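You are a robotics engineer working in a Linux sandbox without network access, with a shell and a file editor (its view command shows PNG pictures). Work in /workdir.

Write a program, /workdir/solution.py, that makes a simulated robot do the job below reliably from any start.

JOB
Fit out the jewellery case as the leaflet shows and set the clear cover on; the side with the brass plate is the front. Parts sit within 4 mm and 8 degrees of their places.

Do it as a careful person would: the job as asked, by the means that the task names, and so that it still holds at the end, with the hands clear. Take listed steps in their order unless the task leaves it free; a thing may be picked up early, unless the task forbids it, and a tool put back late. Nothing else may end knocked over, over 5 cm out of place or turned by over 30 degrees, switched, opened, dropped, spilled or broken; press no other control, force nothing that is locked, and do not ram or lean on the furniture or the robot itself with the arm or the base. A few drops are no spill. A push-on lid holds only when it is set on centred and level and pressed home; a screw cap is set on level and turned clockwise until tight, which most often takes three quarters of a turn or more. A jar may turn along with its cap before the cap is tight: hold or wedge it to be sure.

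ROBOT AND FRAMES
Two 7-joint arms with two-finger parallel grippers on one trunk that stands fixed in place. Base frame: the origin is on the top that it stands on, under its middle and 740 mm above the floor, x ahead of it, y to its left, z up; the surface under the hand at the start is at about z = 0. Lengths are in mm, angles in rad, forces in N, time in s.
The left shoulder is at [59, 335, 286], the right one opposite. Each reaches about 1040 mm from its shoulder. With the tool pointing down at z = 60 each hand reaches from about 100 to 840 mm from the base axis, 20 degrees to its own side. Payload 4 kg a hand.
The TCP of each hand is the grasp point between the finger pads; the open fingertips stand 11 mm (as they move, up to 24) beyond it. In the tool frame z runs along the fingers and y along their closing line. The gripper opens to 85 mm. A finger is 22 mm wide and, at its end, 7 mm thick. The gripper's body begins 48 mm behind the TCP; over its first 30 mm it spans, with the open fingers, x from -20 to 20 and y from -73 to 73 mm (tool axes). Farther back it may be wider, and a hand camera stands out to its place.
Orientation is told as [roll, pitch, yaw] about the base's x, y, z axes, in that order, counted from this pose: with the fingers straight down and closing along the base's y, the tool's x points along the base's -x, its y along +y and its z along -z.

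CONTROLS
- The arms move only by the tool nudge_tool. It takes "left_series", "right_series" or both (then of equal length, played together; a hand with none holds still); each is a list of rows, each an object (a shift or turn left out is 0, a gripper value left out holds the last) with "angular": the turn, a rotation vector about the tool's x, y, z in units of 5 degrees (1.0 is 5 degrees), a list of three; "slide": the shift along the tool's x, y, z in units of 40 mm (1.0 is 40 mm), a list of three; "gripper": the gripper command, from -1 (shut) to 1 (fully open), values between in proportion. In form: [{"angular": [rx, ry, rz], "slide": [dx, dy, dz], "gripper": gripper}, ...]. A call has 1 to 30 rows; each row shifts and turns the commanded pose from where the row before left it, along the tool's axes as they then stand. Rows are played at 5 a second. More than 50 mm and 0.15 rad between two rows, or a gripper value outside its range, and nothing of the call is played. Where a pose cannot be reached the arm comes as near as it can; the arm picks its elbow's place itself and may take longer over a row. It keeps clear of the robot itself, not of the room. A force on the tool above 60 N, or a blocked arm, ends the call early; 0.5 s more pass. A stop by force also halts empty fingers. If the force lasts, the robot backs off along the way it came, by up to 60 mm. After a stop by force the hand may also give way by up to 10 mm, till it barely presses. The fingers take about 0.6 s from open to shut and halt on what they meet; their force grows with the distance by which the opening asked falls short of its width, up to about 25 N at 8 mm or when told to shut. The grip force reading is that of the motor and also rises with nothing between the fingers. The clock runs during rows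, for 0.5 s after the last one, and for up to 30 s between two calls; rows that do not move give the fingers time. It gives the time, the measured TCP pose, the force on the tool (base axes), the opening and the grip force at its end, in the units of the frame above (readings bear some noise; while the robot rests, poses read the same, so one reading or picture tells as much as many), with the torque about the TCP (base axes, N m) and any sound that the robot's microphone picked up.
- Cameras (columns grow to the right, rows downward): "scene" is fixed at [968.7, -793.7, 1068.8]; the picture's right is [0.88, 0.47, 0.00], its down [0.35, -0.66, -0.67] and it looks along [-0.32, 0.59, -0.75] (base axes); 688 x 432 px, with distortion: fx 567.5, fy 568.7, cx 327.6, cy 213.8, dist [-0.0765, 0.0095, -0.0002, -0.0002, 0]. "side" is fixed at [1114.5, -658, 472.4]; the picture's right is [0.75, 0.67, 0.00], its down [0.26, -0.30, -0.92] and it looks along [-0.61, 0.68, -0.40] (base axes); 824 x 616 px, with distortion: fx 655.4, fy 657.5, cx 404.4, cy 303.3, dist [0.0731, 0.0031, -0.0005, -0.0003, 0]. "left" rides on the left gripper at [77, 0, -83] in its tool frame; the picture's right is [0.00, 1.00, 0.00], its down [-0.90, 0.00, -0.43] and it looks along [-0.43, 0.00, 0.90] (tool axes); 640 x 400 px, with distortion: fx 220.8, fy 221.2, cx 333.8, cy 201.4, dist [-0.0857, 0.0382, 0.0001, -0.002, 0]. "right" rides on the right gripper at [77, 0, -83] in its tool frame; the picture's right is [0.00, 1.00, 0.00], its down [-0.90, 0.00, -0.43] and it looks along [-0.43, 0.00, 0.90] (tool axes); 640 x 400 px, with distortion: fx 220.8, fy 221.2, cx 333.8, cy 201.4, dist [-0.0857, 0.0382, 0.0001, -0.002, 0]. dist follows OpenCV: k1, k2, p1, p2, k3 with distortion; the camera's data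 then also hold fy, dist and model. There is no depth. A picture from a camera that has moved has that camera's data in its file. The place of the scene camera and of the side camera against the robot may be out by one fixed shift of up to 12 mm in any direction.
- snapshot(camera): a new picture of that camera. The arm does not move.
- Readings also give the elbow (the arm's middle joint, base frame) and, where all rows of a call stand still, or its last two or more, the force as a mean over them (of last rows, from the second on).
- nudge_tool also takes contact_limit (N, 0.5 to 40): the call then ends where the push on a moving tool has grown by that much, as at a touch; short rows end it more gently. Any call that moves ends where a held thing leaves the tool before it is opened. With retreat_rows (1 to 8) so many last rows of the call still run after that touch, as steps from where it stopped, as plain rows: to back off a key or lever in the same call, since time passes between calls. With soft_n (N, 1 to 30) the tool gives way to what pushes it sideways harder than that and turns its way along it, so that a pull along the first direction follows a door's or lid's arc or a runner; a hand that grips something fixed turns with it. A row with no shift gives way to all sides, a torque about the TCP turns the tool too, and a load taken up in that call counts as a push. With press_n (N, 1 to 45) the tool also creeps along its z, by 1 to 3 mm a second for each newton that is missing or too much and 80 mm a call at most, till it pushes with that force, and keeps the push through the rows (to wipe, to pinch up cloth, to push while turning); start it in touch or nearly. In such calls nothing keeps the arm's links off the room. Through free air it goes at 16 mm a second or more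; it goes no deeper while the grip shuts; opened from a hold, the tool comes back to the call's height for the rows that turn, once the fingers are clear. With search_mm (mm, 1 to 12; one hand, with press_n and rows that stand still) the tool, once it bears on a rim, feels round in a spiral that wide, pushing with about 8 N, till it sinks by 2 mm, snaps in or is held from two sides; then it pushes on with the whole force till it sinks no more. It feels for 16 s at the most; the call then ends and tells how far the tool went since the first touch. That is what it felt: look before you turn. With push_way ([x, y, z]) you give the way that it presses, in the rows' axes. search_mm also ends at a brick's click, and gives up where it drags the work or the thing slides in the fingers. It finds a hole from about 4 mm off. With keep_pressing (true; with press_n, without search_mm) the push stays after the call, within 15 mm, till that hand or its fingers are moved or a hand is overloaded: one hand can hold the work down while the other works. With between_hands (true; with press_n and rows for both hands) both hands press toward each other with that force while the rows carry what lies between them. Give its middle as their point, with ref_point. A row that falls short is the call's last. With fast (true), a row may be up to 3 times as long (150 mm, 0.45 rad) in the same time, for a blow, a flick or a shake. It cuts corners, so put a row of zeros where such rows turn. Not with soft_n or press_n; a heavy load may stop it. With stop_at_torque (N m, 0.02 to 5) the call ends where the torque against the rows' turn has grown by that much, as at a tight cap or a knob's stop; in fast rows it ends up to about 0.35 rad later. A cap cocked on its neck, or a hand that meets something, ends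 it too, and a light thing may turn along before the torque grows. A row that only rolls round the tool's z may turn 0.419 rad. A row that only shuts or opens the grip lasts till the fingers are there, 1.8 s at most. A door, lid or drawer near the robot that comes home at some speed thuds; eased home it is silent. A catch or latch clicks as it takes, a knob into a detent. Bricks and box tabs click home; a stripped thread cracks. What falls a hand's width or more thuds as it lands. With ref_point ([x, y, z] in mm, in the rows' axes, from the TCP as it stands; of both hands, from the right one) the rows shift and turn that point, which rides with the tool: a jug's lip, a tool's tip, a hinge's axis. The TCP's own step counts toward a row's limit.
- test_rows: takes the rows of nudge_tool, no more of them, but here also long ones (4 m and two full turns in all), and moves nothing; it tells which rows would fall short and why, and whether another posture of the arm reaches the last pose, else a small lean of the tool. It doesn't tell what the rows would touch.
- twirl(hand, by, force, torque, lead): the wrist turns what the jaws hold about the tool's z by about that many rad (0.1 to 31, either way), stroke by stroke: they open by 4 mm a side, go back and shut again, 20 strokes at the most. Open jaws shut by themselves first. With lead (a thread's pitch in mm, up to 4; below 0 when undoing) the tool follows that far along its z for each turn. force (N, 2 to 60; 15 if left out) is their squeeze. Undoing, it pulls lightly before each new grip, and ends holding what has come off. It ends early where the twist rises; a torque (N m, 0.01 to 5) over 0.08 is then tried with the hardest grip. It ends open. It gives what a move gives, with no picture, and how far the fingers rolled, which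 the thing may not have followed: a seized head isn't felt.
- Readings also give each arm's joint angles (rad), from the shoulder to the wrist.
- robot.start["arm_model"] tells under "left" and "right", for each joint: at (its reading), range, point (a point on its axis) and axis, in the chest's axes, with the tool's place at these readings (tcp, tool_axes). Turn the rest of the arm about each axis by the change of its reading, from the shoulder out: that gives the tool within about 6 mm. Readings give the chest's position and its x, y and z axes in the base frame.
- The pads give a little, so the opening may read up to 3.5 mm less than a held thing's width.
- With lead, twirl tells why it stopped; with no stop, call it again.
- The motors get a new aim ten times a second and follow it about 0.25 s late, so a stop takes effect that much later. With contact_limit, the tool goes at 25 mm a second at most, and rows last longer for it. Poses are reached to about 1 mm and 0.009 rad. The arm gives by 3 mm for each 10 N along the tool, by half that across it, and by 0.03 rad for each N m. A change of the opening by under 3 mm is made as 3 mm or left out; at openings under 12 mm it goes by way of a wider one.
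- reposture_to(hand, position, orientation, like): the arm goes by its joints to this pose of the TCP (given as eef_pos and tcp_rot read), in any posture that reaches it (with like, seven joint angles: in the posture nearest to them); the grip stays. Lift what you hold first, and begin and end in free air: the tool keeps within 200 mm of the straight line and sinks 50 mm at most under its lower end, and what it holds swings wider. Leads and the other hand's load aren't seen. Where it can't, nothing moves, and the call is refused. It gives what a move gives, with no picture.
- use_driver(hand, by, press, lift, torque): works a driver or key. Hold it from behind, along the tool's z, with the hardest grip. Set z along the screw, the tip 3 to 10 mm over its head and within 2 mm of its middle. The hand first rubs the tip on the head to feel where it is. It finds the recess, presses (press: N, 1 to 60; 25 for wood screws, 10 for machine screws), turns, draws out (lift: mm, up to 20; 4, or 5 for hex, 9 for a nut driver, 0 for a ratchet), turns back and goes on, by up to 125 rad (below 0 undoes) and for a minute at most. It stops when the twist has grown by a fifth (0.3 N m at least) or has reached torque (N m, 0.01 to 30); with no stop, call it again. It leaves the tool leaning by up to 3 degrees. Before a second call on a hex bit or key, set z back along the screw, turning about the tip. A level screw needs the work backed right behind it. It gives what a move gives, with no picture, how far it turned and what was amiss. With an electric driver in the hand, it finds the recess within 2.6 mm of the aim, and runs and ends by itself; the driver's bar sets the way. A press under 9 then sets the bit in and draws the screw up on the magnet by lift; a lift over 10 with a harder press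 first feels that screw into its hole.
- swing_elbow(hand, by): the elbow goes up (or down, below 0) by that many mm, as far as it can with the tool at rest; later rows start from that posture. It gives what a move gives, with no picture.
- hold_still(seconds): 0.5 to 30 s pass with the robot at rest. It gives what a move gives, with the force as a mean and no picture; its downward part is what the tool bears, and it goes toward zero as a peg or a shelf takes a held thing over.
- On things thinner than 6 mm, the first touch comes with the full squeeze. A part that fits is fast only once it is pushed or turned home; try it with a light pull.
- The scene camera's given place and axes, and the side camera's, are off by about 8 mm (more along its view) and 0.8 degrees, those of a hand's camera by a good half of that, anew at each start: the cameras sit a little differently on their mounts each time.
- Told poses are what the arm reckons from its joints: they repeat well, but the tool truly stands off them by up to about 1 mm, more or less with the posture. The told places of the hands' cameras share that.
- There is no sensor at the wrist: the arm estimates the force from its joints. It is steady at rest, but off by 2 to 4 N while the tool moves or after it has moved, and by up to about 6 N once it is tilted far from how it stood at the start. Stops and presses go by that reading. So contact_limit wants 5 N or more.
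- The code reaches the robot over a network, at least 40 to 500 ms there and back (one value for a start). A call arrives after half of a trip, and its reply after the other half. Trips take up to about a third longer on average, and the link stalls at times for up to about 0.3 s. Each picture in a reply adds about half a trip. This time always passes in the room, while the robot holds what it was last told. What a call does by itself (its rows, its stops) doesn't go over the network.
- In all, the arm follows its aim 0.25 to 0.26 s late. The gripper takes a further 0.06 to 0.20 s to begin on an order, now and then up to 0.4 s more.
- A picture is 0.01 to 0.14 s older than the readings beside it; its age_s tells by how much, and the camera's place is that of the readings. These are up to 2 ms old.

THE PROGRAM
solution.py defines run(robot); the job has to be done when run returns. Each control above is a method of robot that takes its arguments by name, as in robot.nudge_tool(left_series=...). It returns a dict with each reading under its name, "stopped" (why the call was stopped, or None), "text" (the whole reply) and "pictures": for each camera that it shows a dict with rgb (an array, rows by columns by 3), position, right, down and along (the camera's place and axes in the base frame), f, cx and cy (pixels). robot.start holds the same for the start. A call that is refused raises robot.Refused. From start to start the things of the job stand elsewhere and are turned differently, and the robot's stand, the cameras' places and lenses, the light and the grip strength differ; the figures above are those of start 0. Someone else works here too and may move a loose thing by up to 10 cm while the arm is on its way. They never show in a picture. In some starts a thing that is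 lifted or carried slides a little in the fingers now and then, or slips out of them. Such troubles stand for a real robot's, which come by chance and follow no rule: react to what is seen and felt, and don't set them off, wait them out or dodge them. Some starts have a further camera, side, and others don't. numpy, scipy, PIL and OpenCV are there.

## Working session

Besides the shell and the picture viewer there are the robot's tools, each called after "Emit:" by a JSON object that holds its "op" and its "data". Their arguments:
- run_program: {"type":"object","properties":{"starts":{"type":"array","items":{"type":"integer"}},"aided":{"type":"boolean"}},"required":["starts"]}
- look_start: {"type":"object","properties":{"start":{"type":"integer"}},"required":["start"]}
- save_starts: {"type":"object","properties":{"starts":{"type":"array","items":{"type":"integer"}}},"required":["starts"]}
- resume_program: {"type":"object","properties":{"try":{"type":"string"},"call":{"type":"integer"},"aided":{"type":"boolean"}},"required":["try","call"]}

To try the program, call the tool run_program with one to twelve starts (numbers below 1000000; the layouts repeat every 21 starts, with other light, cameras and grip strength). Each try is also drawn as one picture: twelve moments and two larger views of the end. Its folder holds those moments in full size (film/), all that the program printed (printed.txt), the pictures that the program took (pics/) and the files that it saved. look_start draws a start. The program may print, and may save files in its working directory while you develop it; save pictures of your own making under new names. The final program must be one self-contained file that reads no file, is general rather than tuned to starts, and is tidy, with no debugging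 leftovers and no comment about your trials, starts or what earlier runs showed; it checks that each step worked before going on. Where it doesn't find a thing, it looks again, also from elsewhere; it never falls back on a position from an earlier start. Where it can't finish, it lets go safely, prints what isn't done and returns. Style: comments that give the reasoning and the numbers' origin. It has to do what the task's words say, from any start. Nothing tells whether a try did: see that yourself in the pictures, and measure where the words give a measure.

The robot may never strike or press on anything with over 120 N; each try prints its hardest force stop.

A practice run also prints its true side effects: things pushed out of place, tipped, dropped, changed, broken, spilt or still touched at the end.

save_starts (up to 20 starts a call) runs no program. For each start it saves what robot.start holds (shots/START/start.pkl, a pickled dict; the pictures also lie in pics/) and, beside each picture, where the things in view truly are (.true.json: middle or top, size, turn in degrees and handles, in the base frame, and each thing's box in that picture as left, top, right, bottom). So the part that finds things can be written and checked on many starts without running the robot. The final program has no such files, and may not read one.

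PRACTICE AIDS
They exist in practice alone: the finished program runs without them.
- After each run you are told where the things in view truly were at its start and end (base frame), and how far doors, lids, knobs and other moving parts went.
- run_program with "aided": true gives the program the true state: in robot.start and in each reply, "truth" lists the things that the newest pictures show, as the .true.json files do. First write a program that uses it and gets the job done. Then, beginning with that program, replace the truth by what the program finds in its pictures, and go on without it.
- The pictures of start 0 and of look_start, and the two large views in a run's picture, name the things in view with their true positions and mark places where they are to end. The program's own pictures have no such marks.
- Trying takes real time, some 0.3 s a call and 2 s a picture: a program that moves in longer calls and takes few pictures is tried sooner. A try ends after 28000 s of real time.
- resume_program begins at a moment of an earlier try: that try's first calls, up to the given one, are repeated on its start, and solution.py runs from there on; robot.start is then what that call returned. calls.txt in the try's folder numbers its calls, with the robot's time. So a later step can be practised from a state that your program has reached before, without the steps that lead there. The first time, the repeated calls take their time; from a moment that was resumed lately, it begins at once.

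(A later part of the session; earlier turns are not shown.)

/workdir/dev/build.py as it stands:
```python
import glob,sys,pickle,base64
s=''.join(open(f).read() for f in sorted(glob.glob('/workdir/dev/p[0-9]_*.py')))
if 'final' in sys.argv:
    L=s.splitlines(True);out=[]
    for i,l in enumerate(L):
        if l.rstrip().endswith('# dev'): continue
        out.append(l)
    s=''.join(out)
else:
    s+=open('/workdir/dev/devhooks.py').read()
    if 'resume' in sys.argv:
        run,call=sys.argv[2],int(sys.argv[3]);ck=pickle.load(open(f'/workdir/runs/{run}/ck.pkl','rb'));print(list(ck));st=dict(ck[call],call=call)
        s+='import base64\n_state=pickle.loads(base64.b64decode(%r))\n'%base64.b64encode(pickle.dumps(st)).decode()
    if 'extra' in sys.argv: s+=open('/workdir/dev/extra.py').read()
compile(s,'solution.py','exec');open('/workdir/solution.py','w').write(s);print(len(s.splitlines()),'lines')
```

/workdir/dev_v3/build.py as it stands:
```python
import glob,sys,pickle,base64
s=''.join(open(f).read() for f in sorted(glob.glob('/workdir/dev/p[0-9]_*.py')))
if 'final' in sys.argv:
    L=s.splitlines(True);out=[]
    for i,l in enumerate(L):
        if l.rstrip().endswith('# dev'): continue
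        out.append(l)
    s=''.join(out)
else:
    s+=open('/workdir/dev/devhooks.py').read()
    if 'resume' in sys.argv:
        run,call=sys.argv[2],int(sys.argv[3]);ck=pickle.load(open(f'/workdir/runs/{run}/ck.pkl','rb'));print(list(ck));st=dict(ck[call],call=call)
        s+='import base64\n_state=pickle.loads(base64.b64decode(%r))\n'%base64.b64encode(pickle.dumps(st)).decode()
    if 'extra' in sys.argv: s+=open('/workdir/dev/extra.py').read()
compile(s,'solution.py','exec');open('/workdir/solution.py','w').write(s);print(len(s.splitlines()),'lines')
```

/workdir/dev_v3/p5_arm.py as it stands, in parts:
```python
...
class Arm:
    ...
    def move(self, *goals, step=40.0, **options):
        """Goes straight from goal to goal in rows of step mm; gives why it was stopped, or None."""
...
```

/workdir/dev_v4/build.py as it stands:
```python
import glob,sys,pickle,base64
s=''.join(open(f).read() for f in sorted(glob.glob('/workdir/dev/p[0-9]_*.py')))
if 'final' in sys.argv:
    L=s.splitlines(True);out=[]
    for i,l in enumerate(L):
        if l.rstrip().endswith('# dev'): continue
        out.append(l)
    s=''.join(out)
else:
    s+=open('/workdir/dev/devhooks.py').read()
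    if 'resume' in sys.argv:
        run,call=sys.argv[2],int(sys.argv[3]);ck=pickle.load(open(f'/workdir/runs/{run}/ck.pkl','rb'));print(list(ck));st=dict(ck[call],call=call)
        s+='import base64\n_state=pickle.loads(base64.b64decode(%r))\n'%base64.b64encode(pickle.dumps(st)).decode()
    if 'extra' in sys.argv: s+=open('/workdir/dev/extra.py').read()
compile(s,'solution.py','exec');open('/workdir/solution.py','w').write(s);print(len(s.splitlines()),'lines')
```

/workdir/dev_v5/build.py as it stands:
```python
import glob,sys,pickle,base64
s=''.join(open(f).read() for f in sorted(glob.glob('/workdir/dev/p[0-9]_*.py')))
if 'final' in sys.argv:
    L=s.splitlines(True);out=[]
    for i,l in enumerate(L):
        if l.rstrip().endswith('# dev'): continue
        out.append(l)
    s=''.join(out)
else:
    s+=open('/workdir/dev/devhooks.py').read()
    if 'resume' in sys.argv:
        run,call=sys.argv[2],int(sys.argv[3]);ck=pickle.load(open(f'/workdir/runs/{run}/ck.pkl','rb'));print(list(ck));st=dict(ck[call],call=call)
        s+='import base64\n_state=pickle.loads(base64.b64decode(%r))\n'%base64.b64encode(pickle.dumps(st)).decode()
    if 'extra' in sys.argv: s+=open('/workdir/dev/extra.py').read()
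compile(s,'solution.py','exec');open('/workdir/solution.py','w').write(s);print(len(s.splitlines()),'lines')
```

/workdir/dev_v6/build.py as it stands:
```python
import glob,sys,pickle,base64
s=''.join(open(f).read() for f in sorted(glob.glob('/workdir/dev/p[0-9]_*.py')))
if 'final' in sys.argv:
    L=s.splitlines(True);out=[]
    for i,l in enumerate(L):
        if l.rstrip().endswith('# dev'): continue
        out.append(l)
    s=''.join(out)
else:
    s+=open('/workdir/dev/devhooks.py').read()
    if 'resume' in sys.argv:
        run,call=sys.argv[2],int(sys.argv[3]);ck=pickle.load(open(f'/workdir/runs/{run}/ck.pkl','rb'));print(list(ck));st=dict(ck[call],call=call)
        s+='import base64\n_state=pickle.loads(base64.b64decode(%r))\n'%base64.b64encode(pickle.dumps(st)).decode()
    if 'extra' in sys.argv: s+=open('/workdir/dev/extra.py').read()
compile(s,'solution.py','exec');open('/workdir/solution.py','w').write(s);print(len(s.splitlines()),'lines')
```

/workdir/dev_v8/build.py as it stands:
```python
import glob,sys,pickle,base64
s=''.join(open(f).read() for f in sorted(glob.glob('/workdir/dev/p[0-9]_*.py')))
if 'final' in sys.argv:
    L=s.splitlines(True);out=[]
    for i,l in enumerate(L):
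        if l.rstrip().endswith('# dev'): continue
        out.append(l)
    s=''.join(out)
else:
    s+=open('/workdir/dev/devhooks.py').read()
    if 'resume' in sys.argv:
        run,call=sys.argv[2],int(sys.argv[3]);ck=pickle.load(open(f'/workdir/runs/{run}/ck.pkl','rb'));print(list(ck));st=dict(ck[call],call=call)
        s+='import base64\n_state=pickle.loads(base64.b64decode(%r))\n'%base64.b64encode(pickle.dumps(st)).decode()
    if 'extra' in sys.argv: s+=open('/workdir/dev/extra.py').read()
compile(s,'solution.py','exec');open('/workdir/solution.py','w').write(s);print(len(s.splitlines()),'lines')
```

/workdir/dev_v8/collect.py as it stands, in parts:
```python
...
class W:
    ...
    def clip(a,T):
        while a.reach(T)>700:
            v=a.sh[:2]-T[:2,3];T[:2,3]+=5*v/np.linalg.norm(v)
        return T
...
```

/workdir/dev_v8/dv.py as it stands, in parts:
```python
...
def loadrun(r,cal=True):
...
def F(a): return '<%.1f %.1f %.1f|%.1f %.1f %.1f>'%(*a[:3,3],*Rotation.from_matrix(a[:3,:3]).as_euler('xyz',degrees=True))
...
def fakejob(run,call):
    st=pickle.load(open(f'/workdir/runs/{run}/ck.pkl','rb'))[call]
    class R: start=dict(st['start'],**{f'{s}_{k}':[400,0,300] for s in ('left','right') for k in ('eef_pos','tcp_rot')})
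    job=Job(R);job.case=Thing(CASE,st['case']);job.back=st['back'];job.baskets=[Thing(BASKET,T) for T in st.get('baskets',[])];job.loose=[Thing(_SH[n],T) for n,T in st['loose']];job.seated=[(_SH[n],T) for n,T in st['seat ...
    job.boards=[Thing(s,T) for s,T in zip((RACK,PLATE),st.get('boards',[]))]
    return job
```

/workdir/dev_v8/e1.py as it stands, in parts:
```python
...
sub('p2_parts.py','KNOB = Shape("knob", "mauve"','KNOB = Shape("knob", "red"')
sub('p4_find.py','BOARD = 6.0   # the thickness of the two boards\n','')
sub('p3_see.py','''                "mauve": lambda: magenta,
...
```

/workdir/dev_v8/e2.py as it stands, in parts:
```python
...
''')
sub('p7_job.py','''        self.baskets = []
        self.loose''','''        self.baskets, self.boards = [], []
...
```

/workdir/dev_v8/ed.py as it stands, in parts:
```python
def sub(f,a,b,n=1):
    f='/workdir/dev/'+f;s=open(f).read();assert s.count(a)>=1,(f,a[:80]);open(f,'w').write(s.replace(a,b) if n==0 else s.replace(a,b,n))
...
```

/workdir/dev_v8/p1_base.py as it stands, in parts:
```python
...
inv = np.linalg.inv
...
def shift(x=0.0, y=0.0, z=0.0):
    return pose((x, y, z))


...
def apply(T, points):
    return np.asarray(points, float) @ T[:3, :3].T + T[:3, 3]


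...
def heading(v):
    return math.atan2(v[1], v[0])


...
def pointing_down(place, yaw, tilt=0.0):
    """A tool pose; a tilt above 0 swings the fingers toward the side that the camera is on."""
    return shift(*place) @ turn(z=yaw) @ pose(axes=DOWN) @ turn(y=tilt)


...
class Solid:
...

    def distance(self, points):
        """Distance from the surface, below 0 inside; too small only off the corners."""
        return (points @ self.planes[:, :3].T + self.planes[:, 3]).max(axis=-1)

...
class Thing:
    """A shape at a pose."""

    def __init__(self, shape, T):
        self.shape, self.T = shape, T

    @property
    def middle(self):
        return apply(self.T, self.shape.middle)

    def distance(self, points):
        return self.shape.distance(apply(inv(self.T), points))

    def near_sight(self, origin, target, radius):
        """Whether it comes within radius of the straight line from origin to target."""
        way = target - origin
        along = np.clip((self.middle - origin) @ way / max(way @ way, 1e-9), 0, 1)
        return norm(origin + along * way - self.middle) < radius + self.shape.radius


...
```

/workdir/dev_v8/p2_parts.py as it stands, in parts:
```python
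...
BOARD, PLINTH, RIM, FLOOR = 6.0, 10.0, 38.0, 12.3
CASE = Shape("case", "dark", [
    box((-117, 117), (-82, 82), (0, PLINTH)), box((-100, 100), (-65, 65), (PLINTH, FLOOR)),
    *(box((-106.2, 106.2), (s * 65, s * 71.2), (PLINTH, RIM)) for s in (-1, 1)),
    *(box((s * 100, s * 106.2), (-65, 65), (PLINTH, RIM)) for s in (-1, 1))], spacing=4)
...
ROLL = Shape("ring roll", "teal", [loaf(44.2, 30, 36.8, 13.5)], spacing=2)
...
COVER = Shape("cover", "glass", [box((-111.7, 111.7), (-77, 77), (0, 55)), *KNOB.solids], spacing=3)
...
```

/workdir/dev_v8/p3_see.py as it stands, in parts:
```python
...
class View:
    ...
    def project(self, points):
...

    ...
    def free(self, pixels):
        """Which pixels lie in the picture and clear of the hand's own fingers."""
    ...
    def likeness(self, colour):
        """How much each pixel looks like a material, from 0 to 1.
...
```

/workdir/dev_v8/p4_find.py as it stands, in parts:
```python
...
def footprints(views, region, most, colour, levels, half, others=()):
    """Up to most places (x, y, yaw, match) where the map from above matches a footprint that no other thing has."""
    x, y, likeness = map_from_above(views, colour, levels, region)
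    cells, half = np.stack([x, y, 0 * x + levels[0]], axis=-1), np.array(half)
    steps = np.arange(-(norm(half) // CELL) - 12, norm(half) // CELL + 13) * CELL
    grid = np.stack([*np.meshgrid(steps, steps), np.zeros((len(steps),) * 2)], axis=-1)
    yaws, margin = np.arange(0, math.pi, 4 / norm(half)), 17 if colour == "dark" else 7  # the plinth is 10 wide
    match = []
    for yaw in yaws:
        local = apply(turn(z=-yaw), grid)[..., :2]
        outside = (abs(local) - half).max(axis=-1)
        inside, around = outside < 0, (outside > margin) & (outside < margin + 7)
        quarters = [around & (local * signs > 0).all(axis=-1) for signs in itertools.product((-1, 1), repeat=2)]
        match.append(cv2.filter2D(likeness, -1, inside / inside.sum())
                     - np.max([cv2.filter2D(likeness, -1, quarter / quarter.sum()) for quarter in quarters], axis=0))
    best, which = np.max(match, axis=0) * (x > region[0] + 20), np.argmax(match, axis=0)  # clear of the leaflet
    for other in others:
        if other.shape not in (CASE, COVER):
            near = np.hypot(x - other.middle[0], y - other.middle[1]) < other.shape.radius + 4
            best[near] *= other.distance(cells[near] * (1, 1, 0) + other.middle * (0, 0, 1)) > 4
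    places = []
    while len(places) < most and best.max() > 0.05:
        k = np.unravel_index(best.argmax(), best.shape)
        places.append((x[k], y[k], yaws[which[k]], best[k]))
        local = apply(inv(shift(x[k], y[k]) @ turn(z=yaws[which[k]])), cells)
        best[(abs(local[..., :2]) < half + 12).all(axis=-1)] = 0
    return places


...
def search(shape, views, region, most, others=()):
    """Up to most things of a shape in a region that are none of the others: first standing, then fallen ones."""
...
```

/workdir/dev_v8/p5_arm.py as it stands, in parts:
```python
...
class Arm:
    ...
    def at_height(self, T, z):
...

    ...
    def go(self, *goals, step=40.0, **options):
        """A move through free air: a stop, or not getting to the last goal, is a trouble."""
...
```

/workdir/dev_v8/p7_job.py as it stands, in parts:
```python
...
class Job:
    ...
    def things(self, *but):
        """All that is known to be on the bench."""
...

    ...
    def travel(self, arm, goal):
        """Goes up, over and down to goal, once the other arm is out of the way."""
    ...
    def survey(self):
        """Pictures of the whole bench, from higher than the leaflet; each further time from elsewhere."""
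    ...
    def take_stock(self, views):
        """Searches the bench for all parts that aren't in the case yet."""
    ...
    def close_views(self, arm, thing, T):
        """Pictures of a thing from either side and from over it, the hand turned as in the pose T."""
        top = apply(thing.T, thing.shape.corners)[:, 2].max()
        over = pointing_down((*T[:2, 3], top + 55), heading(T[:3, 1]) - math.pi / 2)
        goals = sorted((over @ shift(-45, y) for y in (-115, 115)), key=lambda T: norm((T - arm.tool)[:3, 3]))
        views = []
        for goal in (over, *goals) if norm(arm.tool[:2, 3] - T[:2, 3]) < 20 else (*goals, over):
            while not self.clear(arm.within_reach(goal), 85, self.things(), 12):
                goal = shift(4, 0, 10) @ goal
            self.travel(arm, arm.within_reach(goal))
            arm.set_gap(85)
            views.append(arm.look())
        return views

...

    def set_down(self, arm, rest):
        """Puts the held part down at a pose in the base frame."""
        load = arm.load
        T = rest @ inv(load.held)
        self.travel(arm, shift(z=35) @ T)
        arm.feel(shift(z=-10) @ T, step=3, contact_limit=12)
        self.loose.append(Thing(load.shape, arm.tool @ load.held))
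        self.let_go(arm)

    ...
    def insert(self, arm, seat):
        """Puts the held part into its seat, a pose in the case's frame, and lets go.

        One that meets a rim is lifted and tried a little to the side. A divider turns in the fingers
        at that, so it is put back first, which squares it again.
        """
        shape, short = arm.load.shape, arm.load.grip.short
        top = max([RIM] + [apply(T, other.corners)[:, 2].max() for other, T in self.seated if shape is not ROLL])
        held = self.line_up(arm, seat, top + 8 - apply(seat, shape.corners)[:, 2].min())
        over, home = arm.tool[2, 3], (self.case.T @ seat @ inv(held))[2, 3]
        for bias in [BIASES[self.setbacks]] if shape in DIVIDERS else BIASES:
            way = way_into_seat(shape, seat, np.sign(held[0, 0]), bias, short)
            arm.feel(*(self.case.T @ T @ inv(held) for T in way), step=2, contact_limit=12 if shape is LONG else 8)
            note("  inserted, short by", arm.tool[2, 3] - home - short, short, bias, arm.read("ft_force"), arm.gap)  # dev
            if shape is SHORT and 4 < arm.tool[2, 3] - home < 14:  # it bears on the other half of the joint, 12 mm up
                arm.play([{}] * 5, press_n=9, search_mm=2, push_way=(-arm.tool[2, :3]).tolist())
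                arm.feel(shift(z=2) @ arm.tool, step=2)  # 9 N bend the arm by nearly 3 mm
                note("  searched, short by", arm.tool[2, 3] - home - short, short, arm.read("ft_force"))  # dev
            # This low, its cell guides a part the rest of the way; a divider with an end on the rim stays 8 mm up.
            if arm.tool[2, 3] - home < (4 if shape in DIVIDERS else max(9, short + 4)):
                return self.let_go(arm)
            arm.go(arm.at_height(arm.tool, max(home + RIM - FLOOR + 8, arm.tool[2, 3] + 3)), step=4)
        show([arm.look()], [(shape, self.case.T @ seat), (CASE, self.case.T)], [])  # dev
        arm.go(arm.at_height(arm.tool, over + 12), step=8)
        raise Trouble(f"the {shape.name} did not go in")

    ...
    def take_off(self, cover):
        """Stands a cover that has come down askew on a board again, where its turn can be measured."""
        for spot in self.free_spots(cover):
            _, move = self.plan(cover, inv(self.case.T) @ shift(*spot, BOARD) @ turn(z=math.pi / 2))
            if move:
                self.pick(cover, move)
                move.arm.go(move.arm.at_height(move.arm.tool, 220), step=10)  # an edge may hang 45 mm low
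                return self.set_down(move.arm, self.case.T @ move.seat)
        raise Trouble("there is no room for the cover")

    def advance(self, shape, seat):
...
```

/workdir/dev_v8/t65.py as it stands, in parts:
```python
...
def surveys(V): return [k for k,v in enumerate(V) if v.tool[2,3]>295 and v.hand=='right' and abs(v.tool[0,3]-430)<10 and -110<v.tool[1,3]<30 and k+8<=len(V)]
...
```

View /workdir/runs/028_start38/film.png

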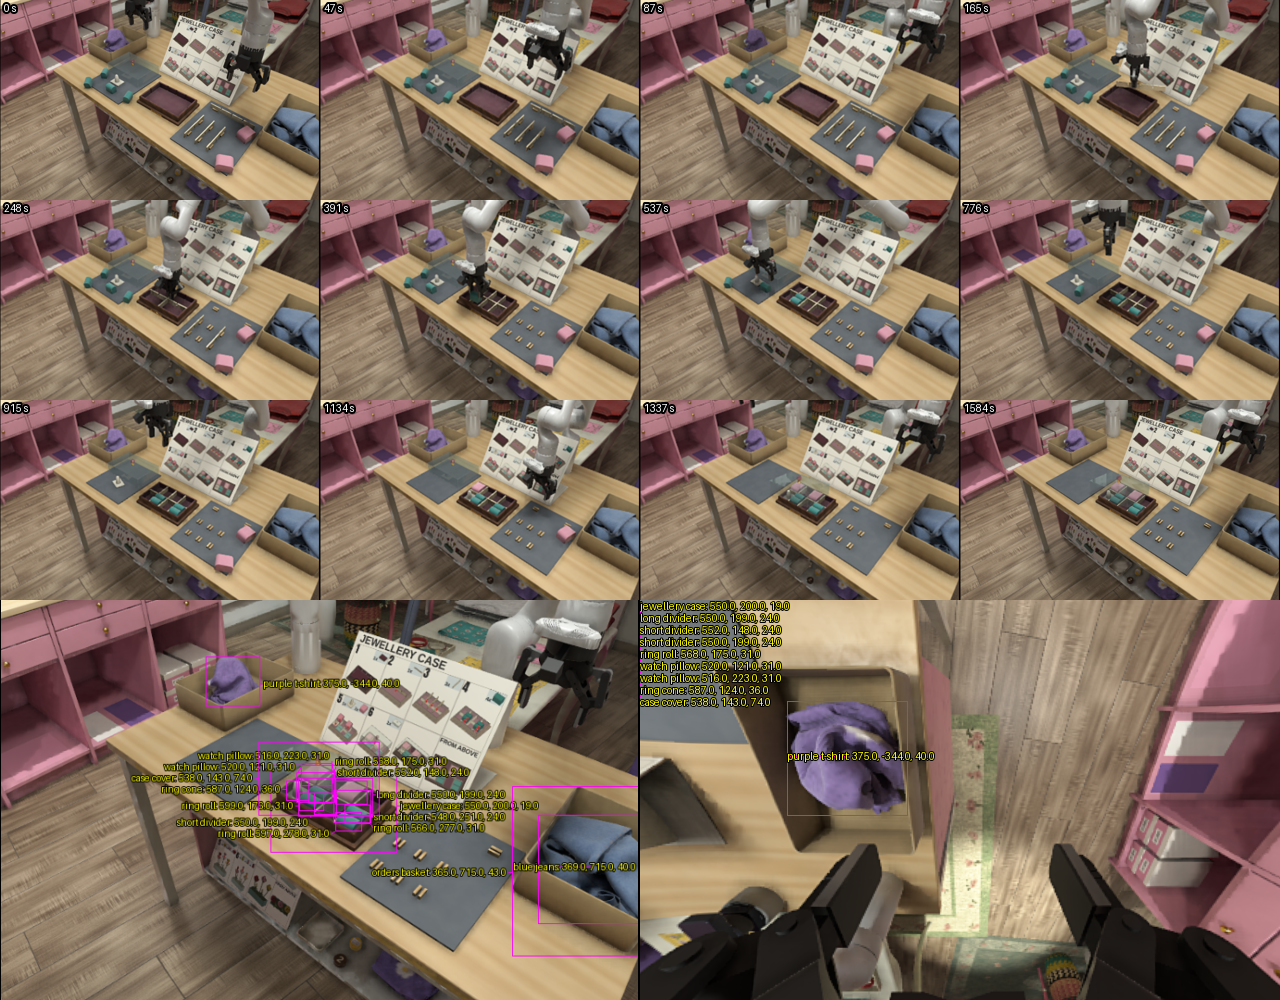

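```bash
cd /workdir; for r in 028_start37 028_start63 028_start64; do echo "#### $r"; awk '/DROP cover/{f=1} f' runs/$r/log.txt | grep -v "pic s" | awk '/not where it was/{g=1} g' | grep -vE "try cover.* 0\.[012][0-9]$" | cut -c1-170 | head -24; done; echo; echo natural slips; for f in runs/02[2-8]_*/log.txt; do awk '/====/{p=$5" "$6} /TROUBLE.*(left the tool|slipped)/{print p}' $f; done | sort | uniq -c; ls -d runs/02[2-8]_* | wc -l
```

```text
#### 028_start37
759 1909s TROUBLE the cover is not where it was 
787 1957s   find case [0.88 0.35 0.89 0.32 0.30] <-0.1 0.1 -0.2|0.0 -0.0 0.0> ERR(0 -1 -0|-0 tilt 0/0)
787 1958s boards [<549.4 267.5 -0.0|0.0 -0.0 0.0> <550.6 -285.9 -0.0|0.0 -0.0 -0.0>] baskets [<366.4 -533.8 -0.0|0.0 -0.0 0.0> <366.2 516.0 -0.0|-0.0 -0.0 0.1>]
787 1962s     try cover True 0.35 <602.5 -319.2 6.0|0.0 0.1 94.0> 0.82
787 1966s     try cover False 0.35 <602.5 -319.2 6.0|0.0 0.1 94.0> 0.82
787 1966s     try cover False 0.29 <602.5 -319.2 6.0|0.0 0.1 94.0> 0.82
787 1966s     try cover False 0.27 <602.5 -319.2 6.0|0.0 0.1 94.0> 0.82
787 1966s     try cover False 0.11 <602.5 -319.2 6.0|0.0 0.1 94.0> 0.82
787 1966s ==== 11 cover
787 1966s TROUBLE no cover is to be seen 
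816 2027s   find case [0.82 0.82 0.37 0.31 0.31] <0.2 0.2 -0.2|0.0 -0.0 -0.0> ERR(-0 -1 -1|-0 tilt 0/0)
816 2027s boards [<549.2 267.7 -0.0|0.0 -0.0 0.0> <550.2 -285.9 -0.0|0.0 -0.0 -0.0>] baskets [<366.6 -536.2 -0.0|0.0 -0.0 -0.0> <365.9 514.9 -0.0|0.0 -0.0 -0.0>]
816 2031s     try cover True 0.34 <602.2 -319.0 5.5|-0.0 0.1 94.0> 0.80
816 2031s     try cover False 0.34 <602.2 -319.0 5.5|-0.0 0.1 94.0> 0.80
816 2031s found cover <602.2 -319.0 5.5|-0.0 0.1 94.0> ERR(0 0 -0|0 tilt 0/0)
816 2031s ==== 11 cover
816 2031s   plan 10.56 
827 2054s inspect cover <602.4 -320.7 5.1|-0.1 0.2 94.0> 0.95 was <602.2 -319.0 5.5|-0.0 0.1 94.0> ERR(0 -2 -1|-0 tilt 0/0)
827 2055s   turned <602.4 -320.7 5.1|-0.1 0.2 94.0> 0.95 ERR(0 -2 -1|-0 tilt 0/0)
827 2055s   plan 10.57 
831 2061s gripped cover 22.00 37.7 <602.0 -320.0 91.8|179.8 -0.3 4.1> [-1.5  1.4  0. ]
832 2063s   in hand 0.87 moved <1.1 0.4 -0.0|0.0 0.0 0.3> ERR(-0 0 -1|0 tilt 0/0)
837 2074s   case 0.82 <-0.2 0.2 0.7|0.0 -0.0 0.1> ERR(0 -1 -0|-0 tilt 0/0)
837 2074s   miss <-0.6 0.6 10.4|-0.1 -0.0 0.1> ERR(-0 -2 -1|-0 tilt 0/0)
#### 028_start63
636 1472s TROUBLE the cover is not where it was 
664 1520s   find case [0.88 0.23 0.87 0.14 0.38] <0.5 0.1 1.4|-0.0 0.1 -0.1> ERR(-0 0 1|0 tilt 0/0)
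664 1520s boards [<450.4 264.3 -0.0|-0.0 -0.0 -0.2> <464.5 -269.4 -0.0|0.0 -0.0 -5.9>] baskets [<266.6 -534.6 0.0|0.0 -0.0 -0.0> <267.1 515.7 0.0|-0.0 -0.0 -0.1>]
664 1525s     try cover True 0.28 <512.4 -268.3 5.5|0.0 -0.1 89.3> 0.97
664 1530s     try cover False 0.28 <512.4 -268.3 5.5|0.0 -0.1 89.3> 0.97
664 1530s     try cover False 0.17 <512.4 -268.3 5.5|0.0 -0.1 89.3> 0.97
664 1530s ==== 11 cover
664 1530s TROUBLE no cover is to be seen 
693 1587s   find case [0.89 0.33 0.82 0.26 0.28] <-0.6 -0.3 -1.4|0.1 -0.0 0.1> ERR(0 1 -0|0 tilt 0/0)
693 1587s boards [<450.4 264.5 -0.0|-0.1 -0.0 -0.2> <464.7 -269.2 -0.0|0.0 -0.0 -5.9>] baskets [<266.9 -535.1 0.0|0.0 -0.0 0.0> <267.2 516.0 0.0|-0.0 -0.0 -0.1>]
693 1592s     try cover True 0.25 <512.5 -268.2 5.7|0.0 0.1 89.3> 0.72
693 1592s     try cover False 0.25 <512.5 -268.2 5.7|0.0 0.1 89.3> 0.72
693 1592s found cover <512.5 -268.2 5.7|0.0 0.1 89.3> ERR(0 1 -0|0 tilt 0/0)
693 1592s ==== 11 cover
693 1592s   plan 10.46 
704 1616s inspect cover <512.1 -268.0 6.0|0.0 0.0 89.4> 0.96 was <512.5 -268.2 5.7|0.0 0.1 89.3> ERR(0 1 0|0 tilt 0/0)
704 1617s   turned <512.1 -268.0 6.2|0.0 -0.0 89.4> 0.97 ERR(0 1 0|0 tilt 0/0)
704 1617s   plan 10.46 
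708 1624s gripped cover 22.00 28.1 <512.0 -268.5 92.1|179.8 0.1 -0.5> [ 1.5 -0.3  0.2]
709 1626s   in hand 0.74 moved <0.6 -0.1 -0.0|0.0 -0.0 0.0> ERR(0 1 0|0 tilt 0/0)
714 1635s   case 0.72 <0.3 0.1 0.6|-0.0 -0.0 0.1> ERR(-0 0 0|0 tilt 0/0)
714 1635s   miss <-0.7 -0.7 10.9|-0.0 -0.1 -0.1> ERR(-0 0 0|0 tilt 0/0)
716 1638s   case 0.83 <-0.3 0.2 -0.2|0.0 0.0 -0.1> ERR(0 0 0|0 tilt 0/0)
716 1638s   miss <0.5 -0.2 0.2|-0.0 -0.1 0.0> ERR(-0 0 0|0 tilt 0/0)
#### 028_start64
681 1502s TROUBLE the cover is not where it was 
713 1554s   find case [0.85 0.24 0.83 0.12 0.02] <0.3 0.1 -0.3|0.0 -0.1 -0.0> ERR(-1 -0 -1|-1 tilt 0/0)
722 1571s   case 0.87 <-0.0 -0.3 0.4|-0.1 0.1 0.0> ERR(-1 -1 -0|-1 tilt 0/0)
722 1572s   check 0.00 <1.8 5.7 -2.4|0.0 -0.0 -0.1> ERR(-9 278 4|79 tilt 0/0)
722 1572s boards [<549.9 464.2 -0.0|-0.0 -0.0 -0.1> <550.6 -84.9 0.0|-0.0 0.0 0.0>] baskets [<366.0 -338.1 -0.0|0.0 0.0 0.0> <366.7 713.9 -0.0|-0.0 0.0 -0.1>]
722 1576s     try cover True 0.31 <600.9 -90.6 6.0|0.0 0.0 86.8> 0.82
722 1581s     try cover False 0.31 <600.9 -90.6 6.0|0.0 0.0 86.8> 0.82
722 1581s     try cover False 0.22 <600.9 -90.6 6.0|0.0 0.0 86.8> 0.82
722 1581s ==== 11 cover
722 1581s TROUBLE no cover is to be seen 
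752 1635s   find case [0.84 0.21 0.82 0.13 0.02] <-0.2 0.4 -0.4|0.1 -0.1 0.1> ERR(-1 -0 -1|-0 tilt 0/0)
752 1636s boards [<549.7 464.4 -0.0|-0.0 -0.0 -0.2> <550.9 -84.5 0.0|-0.0 0.0 0.2>] baskets [<366.3 -338.0 -0.0|0.0 -0.0 -0.0> <366.3 713.9 0.0|-0.0 -0.0 -0.1>]
752 1640s     try cover True 0.33 <601.4 -89.4 5.3|-0.0 -0.1 86.7> 0.92
752 1640s     try cover False 0.33 <601.4 -89.4 5.3|-0.0 -0.1 86.7> 0.92
752 1640s found cover <601.4 -89.4 5.3|-0.0 -0.1 86.7> ERR(1 2 -1|-0 tilt 0/0)
752 1640s ==== 11 cover
752 1640s   plan 11.76 
762 1658s inspect cover <599.5 -91.5 4.8|-0.2 -0.1 86.5> 0.93 was <601.4 -89.4 5.3|-0.0 -0.1 86.7> ERR(-1 -1 -1|-1 tilt 0/0)
762 1659s   turned <599.5 -91.5 4.8|-0.2 -0.1 86.5> 0.93 ERR(-1 -1 -1|-1 tilt 0/0)
762 1659s   plan 11.76 
766 1666s gripped cover 21.80 24.2 <598.9 -91.7 91.9|-179.9 0.3 -93.5> [ 2.  -0.8  2.7]
767 1667s   in hand 0.92 moved <-0.0 -0.7 -0.0|0.0 -0.0 -0.1> ERR(0 -1 -1|0 tilt 0/0)
772 1675s   case 0.73 <0.4 -0.2 0.2|-0.0 0.0 -0.1> ERR(-1 -0 -0|-1 tilt 0/0)
772 1675s   miss <1.6 0.5 13.5|-0.3 0.1 0.1> ERR(-0 0 -1|-0 tilt 0/0)

natural slips
      4 long divider
      2 ring cone
     14 ring roll
      5 short divider
      4 watch pillow
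51
```

```bash
cd /workdir/dev; cat t65.py | head -30; grep -n "view " ../runs/028_start38/log.txt | tail -2; cat > t81.py <<'E'
from dv import *
V,_,_=loadrun('028_start38');print(len(V))
n=len(V)
for k in range(n-8,n): print(k,V[k].hand,F(V[k].tool))
ims=[]
for k in range(n-8,n):
    v=V[k];q=v.project(np.array([540,135,105.]))
    if not v.free(q[None])[0]: continue
    x0=int(np.clip(q[0]-80,0,480));y0=int(np.clip(q[1]-60,0,280))
    im=(255*(v.rgb/255)**.8)[y0:y0+120,x0:x0+160,::-1].astype(np.uint8)
    l=cv2.cvtColor((255*v.likeness('red')[y0:y0+120,x0:x0+160]).astype(np.uint8),cv2.COLOR_GRAY2BGR)
    ims.append(cv2.resize(np.vstack([im,l]),None,fx=2,fy=2,interpolation=cv2.INTER_CUBIC))
cv2.imwrite('/workdir/v/k38.png',np.hstack(ims[:5]))
E
python3 t81.py
```

```text
from dv import *
def surveys(V): return [k for k,v in enumerate(V) if v.tool[2,3]>295 and v.hand=='right' and abs(v.tool[0,3]-430)<10 and -110<v.tool[1,3]<30 and k+8<=len(V)]
if __name__=='__main__':
  for r in ('025_start28','025_start67','025_start76','025_start69','025_start83'):
    V,eyes,_=loadrun(r);d=pickle.load(open(f'/workdir/runs/{r}/data.pkl','rb'))['pics']
    S=surveys(V);back=leaflet_edge(V[:8]);reg=(back,800,-560,700)
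    for k in [S[0]]+S[-6:-3]:
        vs=V[k:k+8];t=[t for p in d[k:k+8] for t in p['truth'] if t['name']=='case cover'][-1];c=np.array(t['centre'])
        print(r,k,c,t['tilt'],[F(b.T) for b in find_boards(vs,reg)])
        L=sorted([(m,x,y,look[1][0]) for look in FALLEN[COVER] for x,y,_,m in footprints(vs,reg,3,*look)],reverse=True)[:7]
        print('    ',' '.join('%s%.2f@%d(%d,%d)'%('*' if math.hypot(x-c[0],y-c[1])<16 else '',m,z,x,y) for m,x,y,z in L))
609:734 1807s     pic s122 view 173
613:739 1815s     pic s123 view 174
231
223 right <431.8 20.1 309.8|180.0 -0.1 0.1>
224 right <591.2 19.0 309.9|180.0 0.1 -0.4>
225 right <590.3 -250.1 309.5|180.0 0.0 -0.3>
226 right <430.2 -250.1 309.9|180.0 0.0 0.2>
227 left <428.8 239.9 311.3|-179.9 0.1 0.1>
228 left <589.1 238.9 311.2|-179.9 0.0 0.1>
229 left <589.8 509.8 311.2|180.0 0.0 -0.1>
230 left <429.9 509.8 310.8|180.0 0.0 -0.1>
```

View /workdir/v/k38.png

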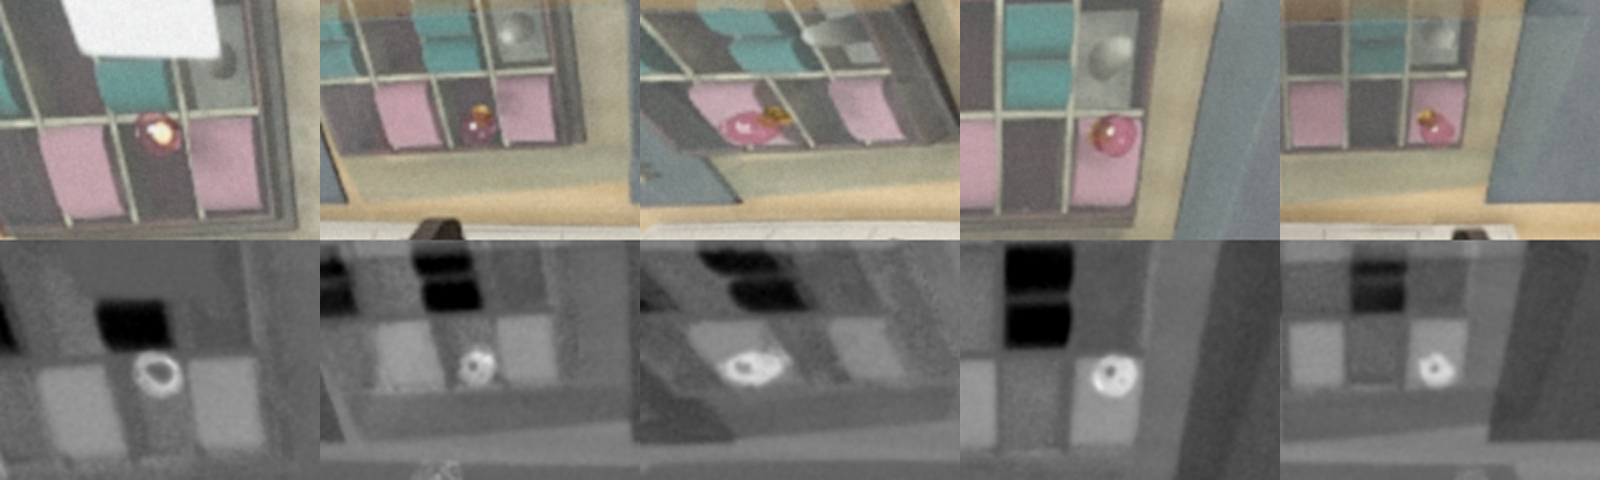

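```bash
cd /workdir/dev; cat ed.py; python3 - <<'E'
from ed import *
sub('p4_find.py','''        if other.shape not in (CASE, COVER):
''','''        if other.shape not in (CASE, COVER) and other.top > levels[0] - 35:
''')
sub('p1_base.py','''    def distance(self, points):
        return self.shape.distance(apply(inv(self.T), points))
''','''    @property
    def top(self):
        return apply(self.T, self.shape.corners)[:, 2].max()

    def distance(self, points):
        return self.shape.distance(apply(inv(self.T), points))
''')
sub('p7_job.py','''        top = apply(thing.T, thing.shape.corners)[:, 2].max()
        over = pointing_down((*T[:2, 3], top + 55), heading(T[:3, 1]) - math.pi / 2)
''','''        over = pointing_down((*T[:2, 3], thing.top + 55), heading(T[:3, 1]) - math.pi / 2)
''')
sub('p7_job.py','''        top = max([RIM] + [apply(T, other.corners)[:, 2].max() for other, T in self.seated if shape is not ROLL])
''','''        top = max([RIM] + [Thing(*entry).top for entry in self.seated if shape is not ROLL])
''')
sub('p7_job.py','''    def set_down(self, arm, rest):
        """Puts the held part down at a pose in the base frame."""
        load = arm.load
        T = rest @ inv(load.held)
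        self.travel(arm, shift(z=35) @ T)
''','''    def set_down(self, arm, rest, rise=35):
        """Puts the held part down at a pose in the base frame, feeling its way for the last rise mm."""
        load = arm.load
        T = rest @ inv(load.held)
        self.travel(arm, shift(z=rise) @ T)
''')
sub('p7_job.py','''                move.arm.go(move.arm.at_height(move.arm.tool, 220), step=10)  # an edge may hang 45 mm low
                return self.set_down(move.arm, self.case.T @ move.seat)
''','''                move.arm.go(move.arm.at_height(move.arm.tool, 220), step=10)  # an edge may hang 45 mm low
                self.set_down(move.arm, self.case.T @ move.seat, 70)
                return self.take_stock(self.survey())
''')
E
cat > t82.py <<'E'
from t65 import *
r='028_start38';V,_,_=loadrun(r);S=surveys(V);ck=pickle.load(open(f'/workdir/runs/{r}/ck.pkl','rb'));job=fakejob(r,list(ck)[-1]);job.loose=[]
def note(*a): print('   ',*[F(x) if isinstance(x,np.ndarray) else (round(x,2) if isinstance(x,float) else x) for x in a]) if a[-1]>.3 else 0
import t65,dv
dv.note=note
for k in S[-3:]:
    print(k,[F(t.T) for t in search(COVER,V[k:k+8],job.bench,1,job.things())])
E
python3 t82.py
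```

```text
def sub(f,a,b,n=1):
    f='/workdir/dev/'+f;s=open(f).read();assert s.count(a)>=1,(f,a[:80]);open(f,'w').write(s.replace(a,b) if n==0 else s.replace(a,b,n))
def between(f,a,b,new):
    "replace from the start of a up to (not including) b"
    f='/workdir/dev/'+f;s=open(f).read();i=s.index(a);j=s.index(b,i+1) if b else len(s);open(f,'w').write(s[:i]+new+s[j:])
        try cover False 0.23546404 <533.9 138.1 33.7|0.0 -0.0 136.0> 0.68
        try cover False 0.21197715 <533.7 137.9 34.1|0.0 -0.0 136.0> 0.67
207 ['<533.9 138.1 33.7|0.0 -0.0 136.0>']
        try cover False 0.24394792 <533.0 138.0 33.1|-0.0 -0.0 106.0> 0.7
        try cover False 0.21726876 <533.0 138.0 33.1|-0.0 -0.0 106.0> 0.69
215 ['<533.0 138.0 33.1|-0.0 -0.0 106.0>']
        try cover False 0.23314208 <533.4 138.3 32.2|-0.0 0.0 156.0> 0.7
        try cover False 0.20349738 <533.4 138.3 32.2|-0.0 0.0 156.0> 0.71
223 ['<533.4 138.3 32.2|-0.0 0.0 156.0>']
```

```bash
cd /workdir; python3 dev/build.py
```

```text
1862 lines
```

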